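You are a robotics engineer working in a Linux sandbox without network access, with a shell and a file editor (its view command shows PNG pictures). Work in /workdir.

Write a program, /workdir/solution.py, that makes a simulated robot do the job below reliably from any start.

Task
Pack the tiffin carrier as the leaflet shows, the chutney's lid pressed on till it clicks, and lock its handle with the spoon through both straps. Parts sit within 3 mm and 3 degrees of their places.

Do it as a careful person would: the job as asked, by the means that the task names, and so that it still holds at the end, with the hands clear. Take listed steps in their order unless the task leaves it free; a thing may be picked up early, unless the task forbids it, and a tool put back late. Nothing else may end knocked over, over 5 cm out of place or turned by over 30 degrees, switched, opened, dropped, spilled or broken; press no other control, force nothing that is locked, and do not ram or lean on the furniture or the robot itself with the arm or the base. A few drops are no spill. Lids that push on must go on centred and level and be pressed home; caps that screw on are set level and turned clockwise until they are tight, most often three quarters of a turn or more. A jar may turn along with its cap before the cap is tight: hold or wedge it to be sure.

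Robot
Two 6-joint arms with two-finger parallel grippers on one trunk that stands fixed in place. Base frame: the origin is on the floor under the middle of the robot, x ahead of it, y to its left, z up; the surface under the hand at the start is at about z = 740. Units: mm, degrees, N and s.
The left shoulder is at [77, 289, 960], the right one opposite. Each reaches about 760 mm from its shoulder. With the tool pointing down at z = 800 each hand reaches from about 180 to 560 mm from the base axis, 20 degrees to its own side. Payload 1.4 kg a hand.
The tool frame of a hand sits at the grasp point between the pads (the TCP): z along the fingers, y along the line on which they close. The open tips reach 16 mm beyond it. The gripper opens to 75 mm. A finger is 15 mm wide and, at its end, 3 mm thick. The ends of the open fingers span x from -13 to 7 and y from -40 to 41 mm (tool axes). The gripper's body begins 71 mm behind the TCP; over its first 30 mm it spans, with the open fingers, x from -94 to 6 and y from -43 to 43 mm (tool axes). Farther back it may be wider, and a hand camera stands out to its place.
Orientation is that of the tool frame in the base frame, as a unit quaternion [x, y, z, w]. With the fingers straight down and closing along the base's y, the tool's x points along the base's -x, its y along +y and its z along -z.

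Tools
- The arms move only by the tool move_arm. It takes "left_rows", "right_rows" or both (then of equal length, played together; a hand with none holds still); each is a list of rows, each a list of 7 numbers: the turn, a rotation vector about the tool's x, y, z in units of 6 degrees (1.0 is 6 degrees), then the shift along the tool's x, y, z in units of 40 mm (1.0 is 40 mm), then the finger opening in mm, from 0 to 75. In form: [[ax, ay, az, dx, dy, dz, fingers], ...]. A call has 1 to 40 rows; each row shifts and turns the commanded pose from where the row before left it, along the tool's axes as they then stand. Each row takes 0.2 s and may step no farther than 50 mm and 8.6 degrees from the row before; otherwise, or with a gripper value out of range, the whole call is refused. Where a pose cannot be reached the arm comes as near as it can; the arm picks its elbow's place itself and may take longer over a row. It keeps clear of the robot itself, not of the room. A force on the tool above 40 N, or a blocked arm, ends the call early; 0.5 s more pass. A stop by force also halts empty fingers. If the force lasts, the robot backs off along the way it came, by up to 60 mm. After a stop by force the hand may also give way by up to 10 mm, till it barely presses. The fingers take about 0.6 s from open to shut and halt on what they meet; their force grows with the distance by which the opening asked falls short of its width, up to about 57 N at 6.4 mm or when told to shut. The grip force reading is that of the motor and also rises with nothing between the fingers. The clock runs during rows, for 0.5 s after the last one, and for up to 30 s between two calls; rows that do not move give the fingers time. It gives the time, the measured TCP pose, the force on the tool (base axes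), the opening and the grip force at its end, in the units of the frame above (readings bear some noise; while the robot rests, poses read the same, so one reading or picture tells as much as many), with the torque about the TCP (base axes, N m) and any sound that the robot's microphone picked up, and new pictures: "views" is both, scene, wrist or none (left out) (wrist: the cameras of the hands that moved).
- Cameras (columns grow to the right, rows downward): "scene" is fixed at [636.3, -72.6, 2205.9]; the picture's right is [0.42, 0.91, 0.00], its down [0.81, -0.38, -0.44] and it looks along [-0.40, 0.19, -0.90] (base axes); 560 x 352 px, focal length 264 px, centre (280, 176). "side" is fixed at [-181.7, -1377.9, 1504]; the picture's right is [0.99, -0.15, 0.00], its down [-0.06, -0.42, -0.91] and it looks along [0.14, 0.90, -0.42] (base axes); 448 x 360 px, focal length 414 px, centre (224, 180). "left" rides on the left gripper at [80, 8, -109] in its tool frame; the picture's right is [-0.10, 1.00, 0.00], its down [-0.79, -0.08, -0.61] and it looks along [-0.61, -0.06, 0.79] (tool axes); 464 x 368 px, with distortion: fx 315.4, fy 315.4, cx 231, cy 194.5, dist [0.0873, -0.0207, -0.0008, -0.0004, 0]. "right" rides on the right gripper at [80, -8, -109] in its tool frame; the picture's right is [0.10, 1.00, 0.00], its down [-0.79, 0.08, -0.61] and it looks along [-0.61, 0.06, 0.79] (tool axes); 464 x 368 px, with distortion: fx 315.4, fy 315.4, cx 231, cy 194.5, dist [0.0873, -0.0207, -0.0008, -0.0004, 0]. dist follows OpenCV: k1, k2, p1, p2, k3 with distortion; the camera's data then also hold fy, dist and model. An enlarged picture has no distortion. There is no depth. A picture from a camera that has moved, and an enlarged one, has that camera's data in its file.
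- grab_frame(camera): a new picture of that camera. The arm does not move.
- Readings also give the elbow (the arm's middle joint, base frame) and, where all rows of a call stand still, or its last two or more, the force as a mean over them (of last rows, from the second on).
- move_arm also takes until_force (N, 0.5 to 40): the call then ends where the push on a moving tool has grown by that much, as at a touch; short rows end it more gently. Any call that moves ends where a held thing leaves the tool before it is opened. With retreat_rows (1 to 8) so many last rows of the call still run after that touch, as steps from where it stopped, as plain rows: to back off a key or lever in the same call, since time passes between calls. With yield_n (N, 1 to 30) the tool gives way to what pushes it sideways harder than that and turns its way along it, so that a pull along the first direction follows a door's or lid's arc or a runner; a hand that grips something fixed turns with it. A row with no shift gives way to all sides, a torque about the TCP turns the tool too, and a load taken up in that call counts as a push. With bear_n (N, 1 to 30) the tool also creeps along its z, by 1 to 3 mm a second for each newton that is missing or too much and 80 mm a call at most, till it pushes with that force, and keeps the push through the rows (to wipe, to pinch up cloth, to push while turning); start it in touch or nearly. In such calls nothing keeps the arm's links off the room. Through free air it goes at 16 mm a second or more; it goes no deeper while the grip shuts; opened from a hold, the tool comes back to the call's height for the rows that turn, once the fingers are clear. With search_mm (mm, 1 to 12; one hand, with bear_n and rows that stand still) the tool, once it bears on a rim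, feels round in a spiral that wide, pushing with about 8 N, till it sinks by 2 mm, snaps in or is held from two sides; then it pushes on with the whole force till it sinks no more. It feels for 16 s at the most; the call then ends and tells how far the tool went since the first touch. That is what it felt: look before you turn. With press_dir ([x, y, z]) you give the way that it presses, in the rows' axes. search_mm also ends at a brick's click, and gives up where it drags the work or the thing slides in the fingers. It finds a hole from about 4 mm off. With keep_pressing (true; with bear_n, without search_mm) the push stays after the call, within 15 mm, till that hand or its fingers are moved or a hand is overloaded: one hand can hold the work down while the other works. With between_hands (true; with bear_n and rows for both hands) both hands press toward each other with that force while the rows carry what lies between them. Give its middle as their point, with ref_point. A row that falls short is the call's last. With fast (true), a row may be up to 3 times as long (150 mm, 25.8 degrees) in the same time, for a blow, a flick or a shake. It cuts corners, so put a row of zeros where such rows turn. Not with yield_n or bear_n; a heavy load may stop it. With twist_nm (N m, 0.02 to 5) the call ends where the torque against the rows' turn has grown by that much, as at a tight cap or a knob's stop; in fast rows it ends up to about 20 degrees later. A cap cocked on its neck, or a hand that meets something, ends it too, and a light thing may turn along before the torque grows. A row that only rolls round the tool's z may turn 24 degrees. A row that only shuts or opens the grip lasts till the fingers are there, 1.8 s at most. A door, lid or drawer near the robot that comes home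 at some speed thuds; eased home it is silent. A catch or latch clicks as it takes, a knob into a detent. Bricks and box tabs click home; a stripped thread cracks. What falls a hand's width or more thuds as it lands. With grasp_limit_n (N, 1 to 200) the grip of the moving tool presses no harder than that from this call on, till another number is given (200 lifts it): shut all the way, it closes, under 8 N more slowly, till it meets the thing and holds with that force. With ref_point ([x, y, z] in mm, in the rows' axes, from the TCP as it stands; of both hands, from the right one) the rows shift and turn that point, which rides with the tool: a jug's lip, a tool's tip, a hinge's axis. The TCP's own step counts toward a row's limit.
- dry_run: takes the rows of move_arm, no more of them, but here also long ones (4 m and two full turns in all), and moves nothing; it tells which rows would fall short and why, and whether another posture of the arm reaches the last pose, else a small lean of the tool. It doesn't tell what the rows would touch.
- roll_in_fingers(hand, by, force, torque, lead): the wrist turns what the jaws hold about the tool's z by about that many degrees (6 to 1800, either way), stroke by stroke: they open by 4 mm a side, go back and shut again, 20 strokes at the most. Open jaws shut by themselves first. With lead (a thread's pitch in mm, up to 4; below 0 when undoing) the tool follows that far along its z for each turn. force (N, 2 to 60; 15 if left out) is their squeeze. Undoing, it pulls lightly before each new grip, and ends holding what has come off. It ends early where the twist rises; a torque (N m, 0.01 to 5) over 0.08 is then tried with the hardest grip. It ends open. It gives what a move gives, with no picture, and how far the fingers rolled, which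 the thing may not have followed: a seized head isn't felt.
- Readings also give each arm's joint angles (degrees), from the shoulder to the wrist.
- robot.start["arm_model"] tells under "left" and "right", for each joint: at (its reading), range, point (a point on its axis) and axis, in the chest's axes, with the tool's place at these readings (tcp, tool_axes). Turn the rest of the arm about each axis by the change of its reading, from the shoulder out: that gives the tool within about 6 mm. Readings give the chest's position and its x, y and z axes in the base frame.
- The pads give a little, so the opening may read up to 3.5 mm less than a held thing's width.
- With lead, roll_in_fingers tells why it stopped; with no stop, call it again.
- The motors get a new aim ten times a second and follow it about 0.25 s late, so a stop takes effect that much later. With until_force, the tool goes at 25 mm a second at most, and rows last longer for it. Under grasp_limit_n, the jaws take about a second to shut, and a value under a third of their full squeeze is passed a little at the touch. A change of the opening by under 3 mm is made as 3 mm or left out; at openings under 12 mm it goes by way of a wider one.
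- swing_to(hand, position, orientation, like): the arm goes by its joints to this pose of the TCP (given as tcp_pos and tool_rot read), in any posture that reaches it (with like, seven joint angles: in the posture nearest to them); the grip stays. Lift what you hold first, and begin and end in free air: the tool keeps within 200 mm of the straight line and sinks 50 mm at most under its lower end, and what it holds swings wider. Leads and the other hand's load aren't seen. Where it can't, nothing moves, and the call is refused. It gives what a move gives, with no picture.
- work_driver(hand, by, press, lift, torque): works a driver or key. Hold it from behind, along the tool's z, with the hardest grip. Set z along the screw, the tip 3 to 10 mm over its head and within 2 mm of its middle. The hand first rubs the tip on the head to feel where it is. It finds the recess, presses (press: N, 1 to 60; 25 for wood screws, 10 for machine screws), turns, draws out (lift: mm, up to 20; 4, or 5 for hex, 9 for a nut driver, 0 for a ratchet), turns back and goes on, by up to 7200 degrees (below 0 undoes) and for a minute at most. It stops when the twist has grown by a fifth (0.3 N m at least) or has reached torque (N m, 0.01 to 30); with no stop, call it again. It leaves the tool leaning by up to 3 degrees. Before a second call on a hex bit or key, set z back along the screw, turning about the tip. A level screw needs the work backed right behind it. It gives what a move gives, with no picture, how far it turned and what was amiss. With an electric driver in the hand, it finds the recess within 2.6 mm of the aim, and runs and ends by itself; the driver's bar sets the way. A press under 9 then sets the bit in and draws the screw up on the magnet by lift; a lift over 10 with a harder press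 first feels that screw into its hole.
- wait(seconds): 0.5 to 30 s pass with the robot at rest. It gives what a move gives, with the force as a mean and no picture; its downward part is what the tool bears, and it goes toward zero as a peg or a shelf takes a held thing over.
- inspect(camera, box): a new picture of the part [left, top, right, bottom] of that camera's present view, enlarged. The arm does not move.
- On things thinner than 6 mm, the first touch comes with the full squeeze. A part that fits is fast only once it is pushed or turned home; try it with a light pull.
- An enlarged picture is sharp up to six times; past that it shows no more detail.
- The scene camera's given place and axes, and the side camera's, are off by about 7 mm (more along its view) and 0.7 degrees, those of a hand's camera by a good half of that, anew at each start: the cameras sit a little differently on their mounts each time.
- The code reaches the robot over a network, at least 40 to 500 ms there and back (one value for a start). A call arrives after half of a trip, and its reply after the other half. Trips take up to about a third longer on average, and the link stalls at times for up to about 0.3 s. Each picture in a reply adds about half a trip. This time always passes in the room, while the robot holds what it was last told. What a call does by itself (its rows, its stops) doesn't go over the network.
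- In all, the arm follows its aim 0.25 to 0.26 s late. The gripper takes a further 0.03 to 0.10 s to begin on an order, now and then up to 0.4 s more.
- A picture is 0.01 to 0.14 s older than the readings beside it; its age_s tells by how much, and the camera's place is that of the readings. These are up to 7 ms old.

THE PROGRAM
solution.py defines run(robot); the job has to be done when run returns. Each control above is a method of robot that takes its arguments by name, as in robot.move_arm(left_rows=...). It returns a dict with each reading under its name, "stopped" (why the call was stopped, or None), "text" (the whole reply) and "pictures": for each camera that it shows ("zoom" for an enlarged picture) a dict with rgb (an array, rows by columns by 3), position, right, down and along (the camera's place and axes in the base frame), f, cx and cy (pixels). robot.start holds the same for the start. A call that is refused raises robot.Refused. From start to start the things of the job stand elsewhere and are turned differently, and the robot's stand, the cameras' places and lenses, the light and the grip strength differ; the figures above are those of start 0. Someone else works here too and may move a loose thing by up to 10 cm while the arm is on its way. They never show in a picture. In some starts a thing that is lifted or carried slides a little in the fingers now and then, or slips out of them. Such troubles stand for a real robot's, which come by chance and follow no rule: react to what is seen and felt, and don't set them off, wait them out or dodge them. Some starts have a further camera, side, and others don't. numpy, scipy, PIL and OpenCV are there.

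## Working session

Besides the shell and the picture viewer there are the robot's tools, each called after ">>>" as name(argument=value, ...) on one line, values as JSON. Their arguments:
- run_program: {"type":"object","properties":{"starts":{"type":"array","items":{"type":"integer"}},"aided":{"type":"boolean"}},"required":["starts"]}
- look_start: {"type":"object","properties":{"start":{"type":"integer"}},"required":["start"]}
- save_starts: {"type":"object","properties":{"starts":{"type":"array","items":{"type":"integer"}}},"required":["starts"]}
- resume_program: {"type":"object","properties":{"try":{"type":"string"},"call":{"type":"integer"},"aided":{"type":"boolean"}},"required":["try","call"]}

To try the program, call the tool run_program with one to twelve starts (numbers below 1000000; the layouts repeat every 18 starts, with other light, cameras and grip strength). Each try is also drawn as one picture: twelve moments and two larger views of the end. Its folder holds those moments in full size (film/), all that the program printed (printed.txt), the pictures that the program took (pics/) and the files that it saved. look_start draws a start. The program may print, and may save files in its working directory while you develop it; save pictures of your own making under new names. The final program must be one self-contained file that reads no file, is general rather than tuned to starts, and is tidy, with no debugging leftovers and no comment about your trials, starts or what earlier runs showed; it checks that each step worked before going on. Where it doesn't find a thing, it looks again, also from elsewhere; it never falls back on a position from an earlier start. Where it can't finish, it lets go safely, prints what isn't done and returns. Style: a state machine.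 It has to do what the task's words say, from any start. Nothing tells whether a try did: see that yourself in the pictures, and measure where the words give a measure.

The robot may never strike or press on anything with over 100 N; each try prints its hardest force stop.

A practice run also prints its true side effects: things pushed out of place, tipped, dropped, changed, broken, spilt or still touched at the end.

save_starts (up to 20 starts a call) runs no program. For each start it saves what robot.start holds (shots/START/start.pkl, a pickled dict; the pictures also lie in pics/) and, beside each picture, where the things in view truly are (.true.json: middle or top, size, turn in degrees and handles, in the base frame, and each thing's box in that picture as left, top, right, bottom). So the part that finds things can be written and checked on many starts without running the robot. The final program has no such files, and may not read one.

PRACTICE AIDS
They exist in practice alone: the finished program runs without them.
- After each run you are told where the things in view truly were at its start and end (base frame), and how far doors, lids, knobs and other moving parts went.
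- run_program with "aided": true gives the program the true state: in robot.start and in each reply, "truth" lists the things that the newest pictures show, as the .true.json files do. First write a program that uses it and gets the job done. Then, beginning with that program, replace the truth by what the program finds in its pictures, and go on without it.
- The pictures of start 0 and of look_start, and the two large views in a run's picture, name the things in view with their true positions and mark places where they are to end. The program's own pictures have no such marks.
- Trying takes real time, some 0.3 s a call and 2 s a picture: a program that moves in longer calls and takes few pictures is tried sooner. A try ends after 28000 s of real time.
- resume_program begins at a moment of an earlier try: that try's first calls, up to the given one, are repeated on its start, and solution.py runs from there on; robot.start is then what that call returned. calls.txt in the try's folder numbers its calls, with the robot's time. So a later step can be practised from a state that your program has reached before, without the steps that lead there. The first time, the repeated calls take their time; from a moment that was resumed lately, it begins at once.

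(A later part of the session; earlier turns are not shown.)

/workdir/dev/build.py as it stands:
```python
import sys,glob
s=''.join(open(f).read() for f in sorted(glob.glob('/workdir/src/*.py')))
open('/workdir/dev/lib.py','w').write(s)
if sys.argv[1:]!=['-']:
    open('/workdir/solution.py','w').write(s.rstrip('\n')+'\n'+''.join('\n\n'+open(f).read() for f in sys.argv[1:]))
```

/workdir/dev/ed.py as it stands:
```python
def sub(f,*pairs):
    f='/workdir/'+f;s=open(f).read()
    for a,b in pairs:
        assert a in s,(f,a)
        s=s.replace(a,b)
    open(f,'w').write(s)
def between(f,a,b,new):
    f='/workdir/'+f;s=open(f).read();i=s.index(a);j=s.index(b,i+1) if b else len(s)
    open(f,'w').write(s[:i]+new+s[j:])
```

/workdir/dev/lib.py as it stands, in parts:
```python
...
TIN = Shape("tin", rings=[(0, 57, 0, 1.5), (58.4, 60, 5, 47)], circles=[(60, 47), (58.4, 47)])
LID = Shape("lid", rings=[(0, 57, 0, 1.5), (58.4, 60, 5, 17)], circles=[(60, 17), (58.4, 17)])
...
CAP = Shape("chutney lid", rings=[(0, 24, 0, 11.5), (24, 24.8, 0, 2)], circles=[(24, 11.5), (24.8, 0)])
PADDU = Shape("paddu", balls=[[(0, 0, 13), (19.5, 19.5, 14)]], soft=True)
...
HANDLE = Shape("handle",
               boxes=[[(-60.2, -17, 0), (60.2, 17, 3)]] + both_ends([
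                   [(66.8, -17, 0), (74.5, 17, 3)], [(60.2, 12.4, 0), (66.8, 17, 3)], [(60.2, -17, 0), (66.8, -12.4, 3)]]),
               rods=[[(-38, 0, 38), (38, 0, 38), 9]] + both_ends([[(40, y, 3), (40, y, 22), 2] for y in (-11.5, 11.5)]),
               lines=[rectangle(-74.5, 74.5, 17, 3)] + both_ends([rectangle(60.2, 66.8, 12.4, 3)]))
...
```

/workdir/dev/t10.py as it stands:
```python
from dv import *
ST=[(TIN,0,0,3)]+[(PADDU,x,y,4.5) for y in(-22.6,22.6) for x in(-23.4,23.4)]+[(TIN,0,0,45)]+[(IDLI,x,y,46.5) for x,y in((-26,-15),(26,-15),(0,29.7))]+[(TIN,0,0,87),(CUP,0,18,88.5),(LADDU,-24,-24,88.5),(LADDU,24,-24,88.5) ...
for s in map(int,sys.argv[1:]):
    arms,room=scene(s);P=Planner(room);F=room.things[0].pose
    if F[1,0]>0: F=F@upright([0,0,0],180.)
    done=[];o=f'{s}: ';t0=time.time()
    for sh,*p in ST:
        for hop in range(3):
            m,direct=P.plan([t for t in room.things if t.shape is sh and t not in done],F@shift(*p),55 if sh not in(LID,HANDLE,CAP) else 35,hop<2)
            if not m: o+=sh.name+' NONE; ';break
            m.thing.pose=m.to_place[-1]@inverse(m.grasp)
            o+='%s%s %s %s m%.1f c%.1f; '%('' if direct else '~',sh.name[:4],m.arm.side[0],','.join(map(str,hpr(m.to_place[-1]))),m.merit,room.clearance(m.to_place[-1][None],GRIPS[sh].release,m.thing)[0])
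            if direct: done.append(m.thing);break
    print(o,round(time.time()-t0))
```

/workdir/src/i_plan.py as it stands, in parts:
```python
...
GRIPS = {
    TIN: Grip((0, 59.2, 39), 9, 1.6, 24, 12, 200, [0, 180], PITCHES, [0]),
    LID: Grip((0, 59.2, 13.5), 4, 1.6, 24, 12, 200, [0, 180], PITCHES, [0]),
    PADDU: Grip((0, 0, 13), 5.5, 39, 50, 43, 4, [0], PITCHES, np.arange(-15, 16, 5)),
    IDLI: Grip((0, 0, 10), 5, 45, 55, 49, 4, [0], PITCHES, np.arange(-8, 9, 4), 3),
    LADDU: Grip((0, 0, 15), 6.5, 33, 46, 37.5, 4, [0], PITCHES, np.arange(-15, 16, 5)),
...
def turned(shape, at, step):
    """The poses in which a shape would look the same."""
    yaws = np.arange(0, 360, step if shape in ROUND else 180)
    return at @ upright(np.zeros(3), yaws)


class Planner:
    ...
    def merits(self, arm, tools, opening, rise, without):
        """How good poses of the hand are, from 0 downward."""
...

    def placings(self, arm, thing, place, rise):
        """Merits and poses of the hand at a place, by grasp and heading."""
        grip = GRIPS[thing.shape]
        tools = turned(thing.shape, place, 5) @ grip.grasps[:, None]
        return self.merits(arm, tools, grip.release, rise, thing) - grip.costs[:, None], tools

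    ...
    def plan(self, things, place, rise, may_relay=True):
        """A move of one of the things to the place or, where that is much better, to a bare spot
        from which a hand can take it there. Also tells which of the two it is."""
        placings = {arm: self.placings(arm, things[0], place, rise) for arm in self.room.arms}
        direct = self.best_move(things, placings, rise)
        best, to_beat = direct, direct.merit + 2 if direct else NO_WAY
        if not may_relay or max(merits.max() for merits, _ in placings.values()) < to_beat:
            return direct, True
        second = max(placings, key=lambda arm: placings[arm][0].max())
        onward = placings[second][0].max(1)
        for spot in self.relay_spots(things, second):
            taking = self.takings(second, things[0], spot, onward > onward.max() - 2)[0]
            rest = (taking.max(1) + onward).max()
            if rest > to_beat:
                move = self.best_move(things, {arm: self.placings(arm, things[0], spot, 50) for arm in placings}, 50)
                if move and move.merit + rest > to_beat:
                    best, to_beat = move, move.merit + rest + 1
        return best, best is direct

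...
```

```bash
cd /workdir && export OMP_NUM_THREADS=1 OPENBLAS_NUM_THREADS=1 && python3 - <<'E'
import sys;sys.path.insert(0,'dev')
from ed import *
sub('src/i_plan.py',('''    def placings(self, arm, thing, place, rise):
        """Merits and poses of the hand at a place, by grasp and heading."""
        grip = GRIPS[thing.shape]
        tools = turned(thing.shape, place, 5) @ grip.grasps[:, None]
        return self.merits(arm, tools, grip.release, rise, thing)''','''    def placings(self, arm, things, place, rise):
        """Merits and poses of the hand with one of the things at a place, by grasp and heading."""
        grip, gone = GRIPS[things[0].shape], things[0] if len(things) == 1 else None
        tools = turned(things[0].shape, place, 5) @ grip.grasps[:, None]
        return self.merits(arm, tools, grip.release, rise, gone)'''),('self.placings(arm, things[0],','self.placings(arm, things,'))
sub('dev/t10.py',("55 if sh not in(LID,HANDLE,CAP) else 35","178-p[2] if sh in(LID,HANDLE,TIN) else 35 if sh is CAP else 55"),("if direct: done.append","if direct and sh not in(TIN,LID,PADDU) and m.merit>-3: o=o[:o.rindex(sh.name[:4])]\n            if direct: done.append"))
E
python3 dev/build.py -; cd dev; python3 t10.py 0 3 4 7 > /tmp/a & python3 t10.py 8 11 13 17; wait; cat /tmp/a
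```

```text
8: tin l -103,15,0 m-0.2 c12.0; padd l -23,-5,10 m-3.0 c3.8; padd l 2,-5,-10 m-5.6 c2.1; padd r 12,40,10 m-2.0 c5.6; padd l -8,35,-10 m-6.1 c2.0; tin l -98,15,0 m-0.2 c12.0; idli l -83,5,-8 m-8.6 c1.1; ~idli r 65,10,0 m-0.2 c12.0; idli l 77,5,8 m-6.9 c1.7; tin l -73,10,0 m-0.2 c12.0; ~ladd r 65,10,0 m-0.2 c12.0; ~ladd r 95,30,0 m-0.4 c12.0; lid l 72,0,0 m-1.0 c6.7;  35
11: tin l -93,30,0 m-0.4 c12.0; padd r -28,0,15 m-3.6 c3.6; padd l -13,5,-15 m-8.6 c1.0; padd r -8,40,10 m-2.8 c4.5; padd r -23,40,-10 m-6.4 c1.9; tin l -103,20,0 m-0.3 c12.0; idli NONE; idli NONE; tin l -83,20,0 m-0.3 c12.0; ladd r 117,35,-10 m-4.1 c3.3; ~ladd r 55,10,0 m-0.2 c12.0; ladd l 2,5,-15 m-3.8 c3.4; lid l -148,-5,0 m-1.0 c6.7; ~hand l 0,45,-20 m-1.0 c12.0;  30
13: tin l -121,10,0 m-0.2 c12.0; padd l -36,-5,10 m-3.0 c3.8; padd l -16,-5,-10 m-5.7 c2.1; padd l -6,40,10 m-2.0 c5.6; padd l -26,35,-10 m-6.1 c2.0; tin l -121,10,0 m-0.2 c12.0; idli l -106,5,-8 m-8.0 c1.2; ~idli r 155,0,0 m-0.3 c11.8; idli l 59,5,8 m-5.9 c2.1; ~idli r 20,25,0 m-0.3 c12.0; tin l -81,10,0 m-0.2 c12.0; ladd l -41,0,15 m-3.9 c3.6; ~ladd r 115,10,0 m-0.2 c12.0; ladd l 9,-5,-5 m-3.6 c3.8; lid l 64,0,0 m-1.0 c6.7;  52
17: tin l -104,10,0 m-0.2 c12.0; padd l -19,-5,10 m-3.0 c3.8; padd l 1,-5,-10 m-5.7 c2.1; padd l 11,40,10 m-2.0 c5.6; padd r -9,35,-10 m-6.1 c2.0; tin l -104,10,0 m-0.2 c12.0; idli l -89,5,-8 m-8.0 c1.2; idli l 76,5,8 m-5.9 c2.1; tin l -69,10,0 m-0.2 c12.0; ~ladd r 50,30,0 m-0.4 c12.0; lid l -94,0,0 m-1.0 c6.7;  30
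0: tin l -87,10,0 m-0.2 c12.0; padd r -7,-5,10 m-3.1 c3.8; padd l 18,-5,-10 m-5.6 c2.1; padd r 28,40,10 m-2.0 c5.6; padd r 8,35,-10 m-6.1 c2.0; tin l -87,10,0 m-0.2 c12.0; idli l -72,5,-8 m-8.0 c1.2; idli l -102,40,-8 m-8.4 c1.2; ~idli l -70,35,-8 m-1.2 c12.0; tin l -77,10,0 m-0.2 c12.0; ~ladd r 75,10,0 m-0.2 c12.0; lid l 68,0,0 m-1.0 c6.7;  43
3: tin r 89,20,0 m-0.3 c11.6; padd r -31,-5,10 m-2.3 c4.7; padd r 9,5,-10 m-9.0 c0.8; padd r -11,35,15 m-3.4 c4.0; padd r -16,30,-10 m-6.1 c1.9; tin l -76,30,0 m-0.4 c12.0; idli r -41,-10,8 m-7.8 c1.4; idli r 64,5,4 m-9.2 c0.7; tin l -76,30,0 m-0.4 c12.0; ladd r 9,10,-15 m-7.4 c1.8; lid l -156,-15,0 m-1.4 c6.3;  17
4: tin l -102,10,0 m-0.2 c12.0; padd l -22,-5,10 m-3.1 c3.8; padd l 3,-5,-10 m-5.8 c2.1; padd r 13,40,10 m-2.0 c5.6; padd r -7,35,-10 m-6.2 c2.0; tin l -102,10,0 m-0.2 c12.0; ~idli r 55,10,0 m-0.2 c12.0; idli l -87,5,-8 m-8.0 c1.2; ~idli r 55,10,0 m-0.2 c12.0; idli l 78,5,8 m-5.9 c2.1; tin l -92,10,0 m-0.2 c12.0; ~ladd r 55,10,0 m-0.2 c12.0; ~ladd r 55,20,0 m-0.3 c12.0; lid l -117,0,0 m-1.0 c6.7;  39
7: tin l 26,10,0 m-0.2 c12.0; padd l -99,-5,10 m-2.2 c4.8; padd l -79,-5,-10 m-5.8 c2.1; padd l -69,40,10 m-2.8 c4.5; padd l 96,-5,10 m-5.6 c2.1; tin l 26,10,0 m-0.2 c12.0; idli l 36,40,8 m-8.4 c1.2; ~idli r 60,10,0 m-0.2 c12.0; idli l 6,5,8 m-7.7 c1.3; ~idli r 60,10,0 m-0.2 c12.0; tin l 26,10,0 m-0.2 c12.0; ~ladd r 60,20,0 m-0.3 c12.0; ladd l -49,0,-5 m-3.5 c3.5; lid l -124,0,0 m-1.0 c6.7;  29
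```

```bash
cd /workdir && ls && wc -l src/* dev/*.py
```

```text
dev
pics
runs
shots
solution.py
src
start0
   111 src/a_geometry.py
   122 src/b_shapes.py
    71 src/bb_parts.py
   265 src/c_arm.py
    87 src/d_view.py
   108 src/e_fit.py
   137 src/f_calibrate.py
   136 src/g_find.py
   130 src/h_room.py
   155 src/i_plan.py
    19 dev/a1.py
     8 dev/a2.py
    64 dev/a3.py
    16 dev/a4.py
   107 dev/base0.py
     5 dev/build.py
    62 dev/dv.py
    15 dev/e1.py
    27 dev/e2.py
    19 dev/e3.py
    22 dev/e4.py
    26 dev/e5.py
    13 dev/e6.py
     9 dev/ed.py
     7 dev/lay.py
  1322 dev/lib.py
    13 dev/m1.py
    14 dev/mont.py
    14 dev/rect.py
    95 dev/sfm.py
    14 dev/stitch.py
    29 dev/t1.py
    15 dev/t10.py
    54 dev/t2.py
    23 dev/t3.py
    45 dev/t4.py
    40 dev/t5.py
    32 dev/t6.py
    26 dev/t7.py
    23 dev/t8.py
    18 dev/t9.py
    32 dev/util.py
    11 dev/wrap.py
  3561 total
```

```bash
cd /workdir && cat src/a_geometry.py src/b_shapes.py src/bb_parts.py
```

```text
"""Packs a tiffin carrier as its leaflet shows and locks the handle with the spoon."""
import itertools
from functools import cached_property, reduce
from typing import NamedTuple

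import cv2
import numpy as np
from scipy import ndimage
from scipy.spatial.transform import Rotation


class Setback(Exception):
    """A step did not work out and has to be taken up afresh."""


# ----------------------------------------------------------------------------------------------
# Geometry (mm and degrees; poses are 4 x 4 matrices, and most functions also take stacks of them)
# ----------------------------------------------------------------------------------------------

EX, EY, EZ = np.eye(3)
FINGERS_DOWN = np.diag([-1.0, 1.0, -1.0])
TABLE_Z = 740.0


def length(v):
    return np.sqrt(np.einsum("...i,...i", v, v))


def unit(v):
    return v / np.maximum(length(v), 1e-12)[..., None]


def wrap(angle, period=360):
    return (angle + period / 2) % period - period / 2


def skew(v):
    m = np.zeros(v.shape + (3,))
    m[..., 0, 1], m[..., 0, 2], m[..., 1, 2] = -v[..., 2], v[..., 1], -v[..., 0]
    return m - np.swapaxes(m, -1, -2)


def turn(axis, angle):
    """Rotation matrix about a unit axis."""
    k, a = skew(np.asarray(axis, float)), np.radians(angle)[..., None, None]
    return np.eye(3) + np.sin(a) * k + (1 - np.cos(a)) * (k @ k)


def from_rotvec(v):
    v = np.asarray(v, float)
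    return turn(unit(v), length(v))


def to_rotvec(rot):
    return Rotation.from_matrix(rot).as_rotvec(degrees=True)


def pose(rot=np.eye(3), at=(0, 0, 0)):
    at = np.asarray(at, float)
    m = np.zeros(np.broadcast_shapes(rot.shape[:-2], at.shape[:-1]) + (4, 4))
    m[..., :3, :3], m[..., :3, 3], m[..., 3, 3] = rot, at, 1
    return m


def shift(x=0.0, y=0.0, z=0.0):
    return pose(at=(x, y, z))


def inverse(m):
    rot = np.swapaxes(m[..., :3, :3], -1, -2)
    return pose(rot, -(rot @ m[..., :3, 3:])[..., 0])


def transform(m, points):
    points = np.asarray(points, float)
    if points.ndim == 1:
        return m[..., :3, :3] @ points + m[..., :3, 3]
    return points @ np.swapaxes(m[..., :3, :3], -1, -2) + m[..., None, :3, 3]


def nudged(m, twist):
    """The pose shifted by twist[:3] and turned by twist[3:] about its own origin."""
    return pose(from_rotvec(twist[..., 3:]) @ m[:3, :3], m[:3, 3] + twist[..., :3])


def twist_between(a, b):
    rot = b[..., :3, :3] @ np.swapaxes(a[..., :3, :3], -1, -2)
    return np.concatenate([b[..., :3, 3] - a[..., :3, 3], to_rotvec(rot)], -1)


def heading_of(v):
    return np.degrees(np.arctan2(v[..., 1], v[..., 0]))


def tilt_of(m):
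    return np.degrees(np.arccos(np.clip(m[..., 2, 2], -1, 1)))


def upright(at, yaw=0.0):
    return pose(turn(EZ, yaw), at)


def hand_rotation(heading, pitch=0.0, roll=0.0):
    """A hand whose camera faces the heading, its fingers leaning that way by the pitch."""
    return turn(EZ, heading) @ turn(EX, roll) @ turn(-EY, pitch) @ FINGERS_DOWN


def grid(*axes):
    return np.stack(np.meshgrid(*axes, indexing="ij"), -1).reshape(-1, len(axes)).astype(float)


# ----------------------------------------------------------------------------------------------
# Shapes: solids for clearances and outlines for finding things. Origins are under their middles.
# ----------------------------------------------------------------------------------------------

def around(count):
    angles = np.linspace(0, 2 * np.pi, count, endpoint=False)
    return np.c_[np.cos(angles), np.sin(angles), np.zeros(count)]


def along(a, b, spacing):
    count = max(1, round(length(np.subtract(b, a)) / spacing))
    return np.linspace(a, b, 2 * count + 1)[1::2]


def beyond(*excess):
    """Signed distance from a solid, given how far a point lies outside it along each of its axes."""
    return np.sqrt(sum(np.maximum(e, 0) ** 2 for e in excess)) + np.minimum(reduce(np.maximum, excess), 0)


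class Shape:
    """rings: (inner radius, outer radius, foot, top); boxes: (corner, corner); rods: (end, end,
    radius); balls: (middle, radii). Sharp edges are circles: (radius, height) and lines: corners."""

    def __init__(self, name, rings=(), boxes=(), rods=(), balls=(), circles=(), lines=(), spacing=4, soft=False):
        self.name, self.rings, self.soft = name, rings, soft
        self.boxes = [np.sort(np.array(box, float), axis=0) for box in boxes]
        self.rods = [(np.array(a, float), np.array(b, float), radius) for a, b, radius in rods]
        self.balls = [np.array(ball, float) for ball in balls]
        self.edges = []
        for radius, z in circles:
            spokes = around(int(32 + radius))
            self.edges.append((radius * spokes + z * EZ, np.cross(EZ, spokes)))
        for a, b in (pair for line in lines for pair in itertools.pairwise(np.array(line, float))):
            self.edges.append((along(a, b, spacing * np.clip(length(b - a) / 40, 0.4, 2)), unit(b - a)))
        skin = [outer * around(int(8 + outer)) + z * EZ for _, outer, foot, top in rings
                for z in np.linspace(top, foot, 1 + int((top - foot + 12) / 18))]
        skin += [(inner or outer / 2) * around(int(8 + inner)) + top * EZ for inner, outer, _, top in rings]
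        skin += [grid(*(np.linspace(a, b, 2 + int((b - a) / 9)) for a, b in box.T)) for box in self.boxes]
        skin += [along(a, b, 8) + radius * way for a, b, radius in self.rods for way in (EY, -EY, EZ)]
        globe = np.vstack([np.cos(a) * around(int(1 + 27 * np.cos(a))) + np.sin(a) * EZ
                           for a in np.radians([-90, -40, 0, 18, 36, 54, 72])])
        self.skin = np.vstack(skin + [middle + radii * globe for middle, radii in self.balls])
        self.middle = (self.skin.min(0) + self.skin.max(0)) / 2
        self.size, self.top = length(self.skin - self.middle).max(), self.skin[:, 2].max()
        self.radius = length(self.skin[:, :2]).max()

    def distance(self, points):
        """Signed distance of points from the solid."""
        x, y, z = np.moveaxis(points, -1, 0)
        r, gaps = np.hypot(x, y), []
        for inner, outer, foot, top in self.rings:
            gaps.append(beyond(np.maximum((inner or -outer) - r, r - outer), np.maximum(foot - z, z - top)))
        for box in self.boxes:
            gaps.append(beyond(*(np.maximum(a - v, v - b) for v, (a, b) in zip((x, y, z), box.T))))
        for a, b, radius in self.rods:
            way = unit(b - a)
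            s = (points - a) @ way
            gaps.append(beyond(length(points - a - s[..., None] * way) - radius, np.maximum(-s, s - length(b - a))))
        for middle, radii in self.balls:
            scaled = (points - middle) / radii + 1e-9
            level = length(scaled)
            gaps.append(level * (level - 1) / length(scaled / radii))
        return np.min(gaps, axis=0)

    def outline(self, eye):
        """Points on the edges and silhouettes as seen from the eye, with their tangents."""
        parts = list(self.edges)
        for a, b, radius in self.rods:
            side = radius * unit(np.cross(b - a, eye - a))
            parts += [(along(a, b, 4) + way * side, unit(b - a)) for way in (1, -1)]
        for middle, radii in self.balls:
            toward = (eye - middle) / radii
            far, first = length(toward), unit(np.cross(toward, [1, 0.01, 0]))
            spokes = around(64)[:, :2] @ [first, np.cross(toward / far, first)]
            rim = toward / far**2 + np.sqrt(1 - far**-2) * spokes
            parts.append((middle + radii * rim, unit(radii * np.cross(toward, spokes))))
        return np.vstack([p for p, _ in parts]), np.vstack([t + 0 * p for p, t in parts])


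def both_ends(items):
    """Corners or ends of items at +x, and their mirror images at -x."""
    return [[np.multiply(p, [way, 1, 1]) if np.ndim(p) else p for p in item] for way in (1, -1) for item in items]


class Thing:
    """A shape at a pose."""

    def __init__(self, shape, at):
        self.shape, self.pose = shape, at

    @property
    def middle(self):
        return transform(self.pose, self.shape.middle)

    def distance(self, points):
        return self.shape.distance((points - self.pose[:3, 3]) @ self.pose[:3, :3])


def gap_to(things, points, most):
    """Distance of each point from the nearest of the things, up to a most."""
    gaps = np.full(points.shape[:-1], float(most))
    squares = np.einsum("...i,...i", points, points)
    for thing in things:
        middle = thing.middle
        near = squares - 2 * points @ middle + middle @ middle < (thing.shape.size + most) ** 2
        if near.any():
            gaps[near] = np.minimum(gaps[near], thing.distance(points[near]))
    return gaps


def in_sight(things, points, eye):
    """Which points the eye sees past the things."""
    ways, ends = unit(eye - points), length(eye - points)
    gone, clear = np.full(ends.shape, 0.6), np.ones(ends.shape, bool)
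    for count in range(36):
        going = clear & (gone < ends)
        gaps = gap_to(things, (points + gone[..., None] * ways)[going], 40)
        clear[going] = gaps > -0.12
        gone[going] += np.maximum(gaps + 0.3, 0.6 + 0.03 * count)
    return clear


def rectangle(x0, x1, half_width, z):
    return [(x0, -half_width, z), (x1, -half_width, z), (x1, half_width, z), (x0, half_width, z), (x0, -half_width, z)]


def strap_face(x):
    side = [(x, 11, 8), (x, 11, 140), (x, 11, 161.3), (x, 6, 168)]
    hole = [(x, -6.2, 150), (x, -6.2, 158), (x, 6.2, 158), (x, 6.2, 150), (x, -6.2, 150)]
    return [side + [(x, -y, z) for x, y, z in side[::-1]], hole]


FRAME = Shape("frame", rings=[(0, 65, 0, 3), (58, 61, 2, 7)],
              boxes=both_ends([[(62.2, -11, 0), (64.8, 11, 150)], [(62.2, -11, 150), (64.8, -6.2, 161.3)],
                               [(62.2, 6.2, 150), (64.8, 11, 161.3)], [(62.2, -8, 158), (64.8, 8, 165)],
                               [(62.2, -6, 165), (64.8, 6, 168)]]),
              circles=[(65, 3)], lines=both_ends(strap_face(62.2) + strap_face(64.8)))
FRAME_FOOT = Shape("frame's foot", rings=FRAME.rings, circles=[(65, 3), (61, 7), (58, 7)])
STRAP_EDGES = Shape("straps", rings=FRAME.rings, lines=both_ends(strap_face(63.5)), spacing=6)
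TIN = Shape("tin", rings=[(0, 57, 0, 1.5), (58.4, 60, 5, 47)], circles=[(60, 47), (58.4, 47)])
LID = Shape("lid", rings=[(0, 57, 0, 1.5), (58.4, 60, 5, 17)], circles=[(60, 17), (58.4, 17)])
CUP = Shape("chutney cup", rings=[(0, 22, 0, 25), (21, 22, 25, 28)], circles=[(22, 28), (21, 28)])
CAP = Shape("chutney lid", rings=[(0, 24, 0, 11.5), (24, 24.8, 0, 2)], circles=[(24, 11.5), (24.8, 0)])
PADDU = Shape("paddu", balls=[[(0, 0, 13), (19.5, 19.5, 14)]], soft=True)
IDLI = Shape("idli", balls=[[(0, 0, 10), (22.5, 22.5, 10.6)]], soft=True)
LADDU = Shape("laddu", balls=[[(0, 0, 15), (16.5, 16.5, 16.2)]], soft=True)
HANDLE = Shape("handle",
               boxes=[[(-60.2, -17, 0), (60.2, 17, 3)]] + both_ends([
                   [(66.8, -17, 0), (74.5, 17, 3)], [(60.2, 12.4, 0), (66.8, 17, 3)], [(60.2, -17, 0), (66.8, -12.4, 3)]]),
               rods=[[(-38, 0, 38), (38, 0, 38), 9]] + both_ends([[(40, y, 3), (40, y, 22), 2] for y in (-11.5, 11.5)]),
               lines=[rectangle(-74.5, 74.5, 17, 3)] + both_ends([rectangle(60.2, 66.8, 12.4, 3)]))
# The spoon's origin is the point of its shaft that ends up over the middle of the carrier.
SPOON = Shape("spoon", boxes=[[(-84, -4, 0), (81, 4, 3)], [(-90.3, -1, 0.5), (-84, 1, 2.5)],
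                              [(84, -8, -1), (117, 8, 2.9)], [(91, -12, -4), (110, 12, 2.9)]],
              lines=[[(81, -4, 3), (-84, -4, 3), (-90.3, -1, 2.5), (-90.3, 1, 2.5), (-84, 4, 3), (81, 4, 3)],
                     [(-84, -4, 0), (81, -4, 0)], [(-84, 4, 0), (81, 4, 0)],
                     around(24)[1:] * [-20.3, 14, 0] + [100.5, 0, 3]])
REST = Shape("spoon rest", boxes=[[(-49, -18, 0), (49, 18, 4)]] + both_ends([[(49, -20, 0), (59, 20, 15)]]),
             lines=both_ends([rectangle(49, 59, 20, 15)]) + [[(-49, y, 4), (49, y, 4)] for y in (-18, 18)])

STAND = Shape("robot's stand", boxes=[[(-140, -450, 815), (135, 450, 895)]], rods=[[(-90, 0, 890), (-90, 0, 1500), 45]])
PALM = Shape("palm and camera", boxes=[[(-94, -43, -63), (8, 43, -101)], [(-44, -18, -112), (80, 18, -135)]],
             rods=[[(-44, 0, -100), (-44, 0, -200), 33], [(87, -28, -119), (87, 28, -119), 23]])
# Sections of a finger: z, x of its back and front, y of its pad and outside from the pad's end.
FINGER = np.array([[16, -6, 6.3, 0, 2], [0, -20, 6.5, 0, 5], [-9, -28, 6.8, 0, 6.5], [-20, -38, 7.2, 0.6, 11],
                   [-30, -47, 7.6, 1.2, 15.5], [-40, -59, 8, 1.8, 20], [-48, -76, 8.4, 2.4, 23.5],
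                   [-53, -94, 8.6, 2.7, 26], [-70, -94, 9, 3, 26]])


def finger_corners(opening):
    """Corners by finger, section and corner."""
    z, back, front, pad, outside = FINGER.T
    corners = np.stack([np.c_[x, y + opening / 2, z] for x, y in
                        [(back, pad), (front, pad), (front, outside), (back, outside)]], 1)
    return np.array([corners, corners * [1, -1, 1]])


def hand_distance(points, opening):
    """Signed distance of points in the tool frame from the hand."""
    x, y, z = np.moveaxis(points, -1, 0)
    back, front, pad, outside = (np.interp(-z, -FINGER[:, 0], column) for column in FINGER.T[1:])
    y = np.abs(y) - opening / 2
    fingers = beyond(np.maximum(0.75 * (back - x), x - front), np.maximum(pad - y, 0.95 * (y - outside)),
                     np.maximum(z - FINGER[0, 0], FINGER[-1, 0] - z))
    return np.minimum(fingers, PALM.distance(points))


def hand_points(opening):
    """A coarse cloud of points on the hand."""
    return np.vstack([grid([-94, -43, 8], [-43, 0, 43], [-63, -101, -150]), grid([-80, -10], [-35, 35], [-200]),
                      grid([70, 104], [-28, 28], [-102, -136]), finger_corners(opening).reshape(-1, 3)])
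```

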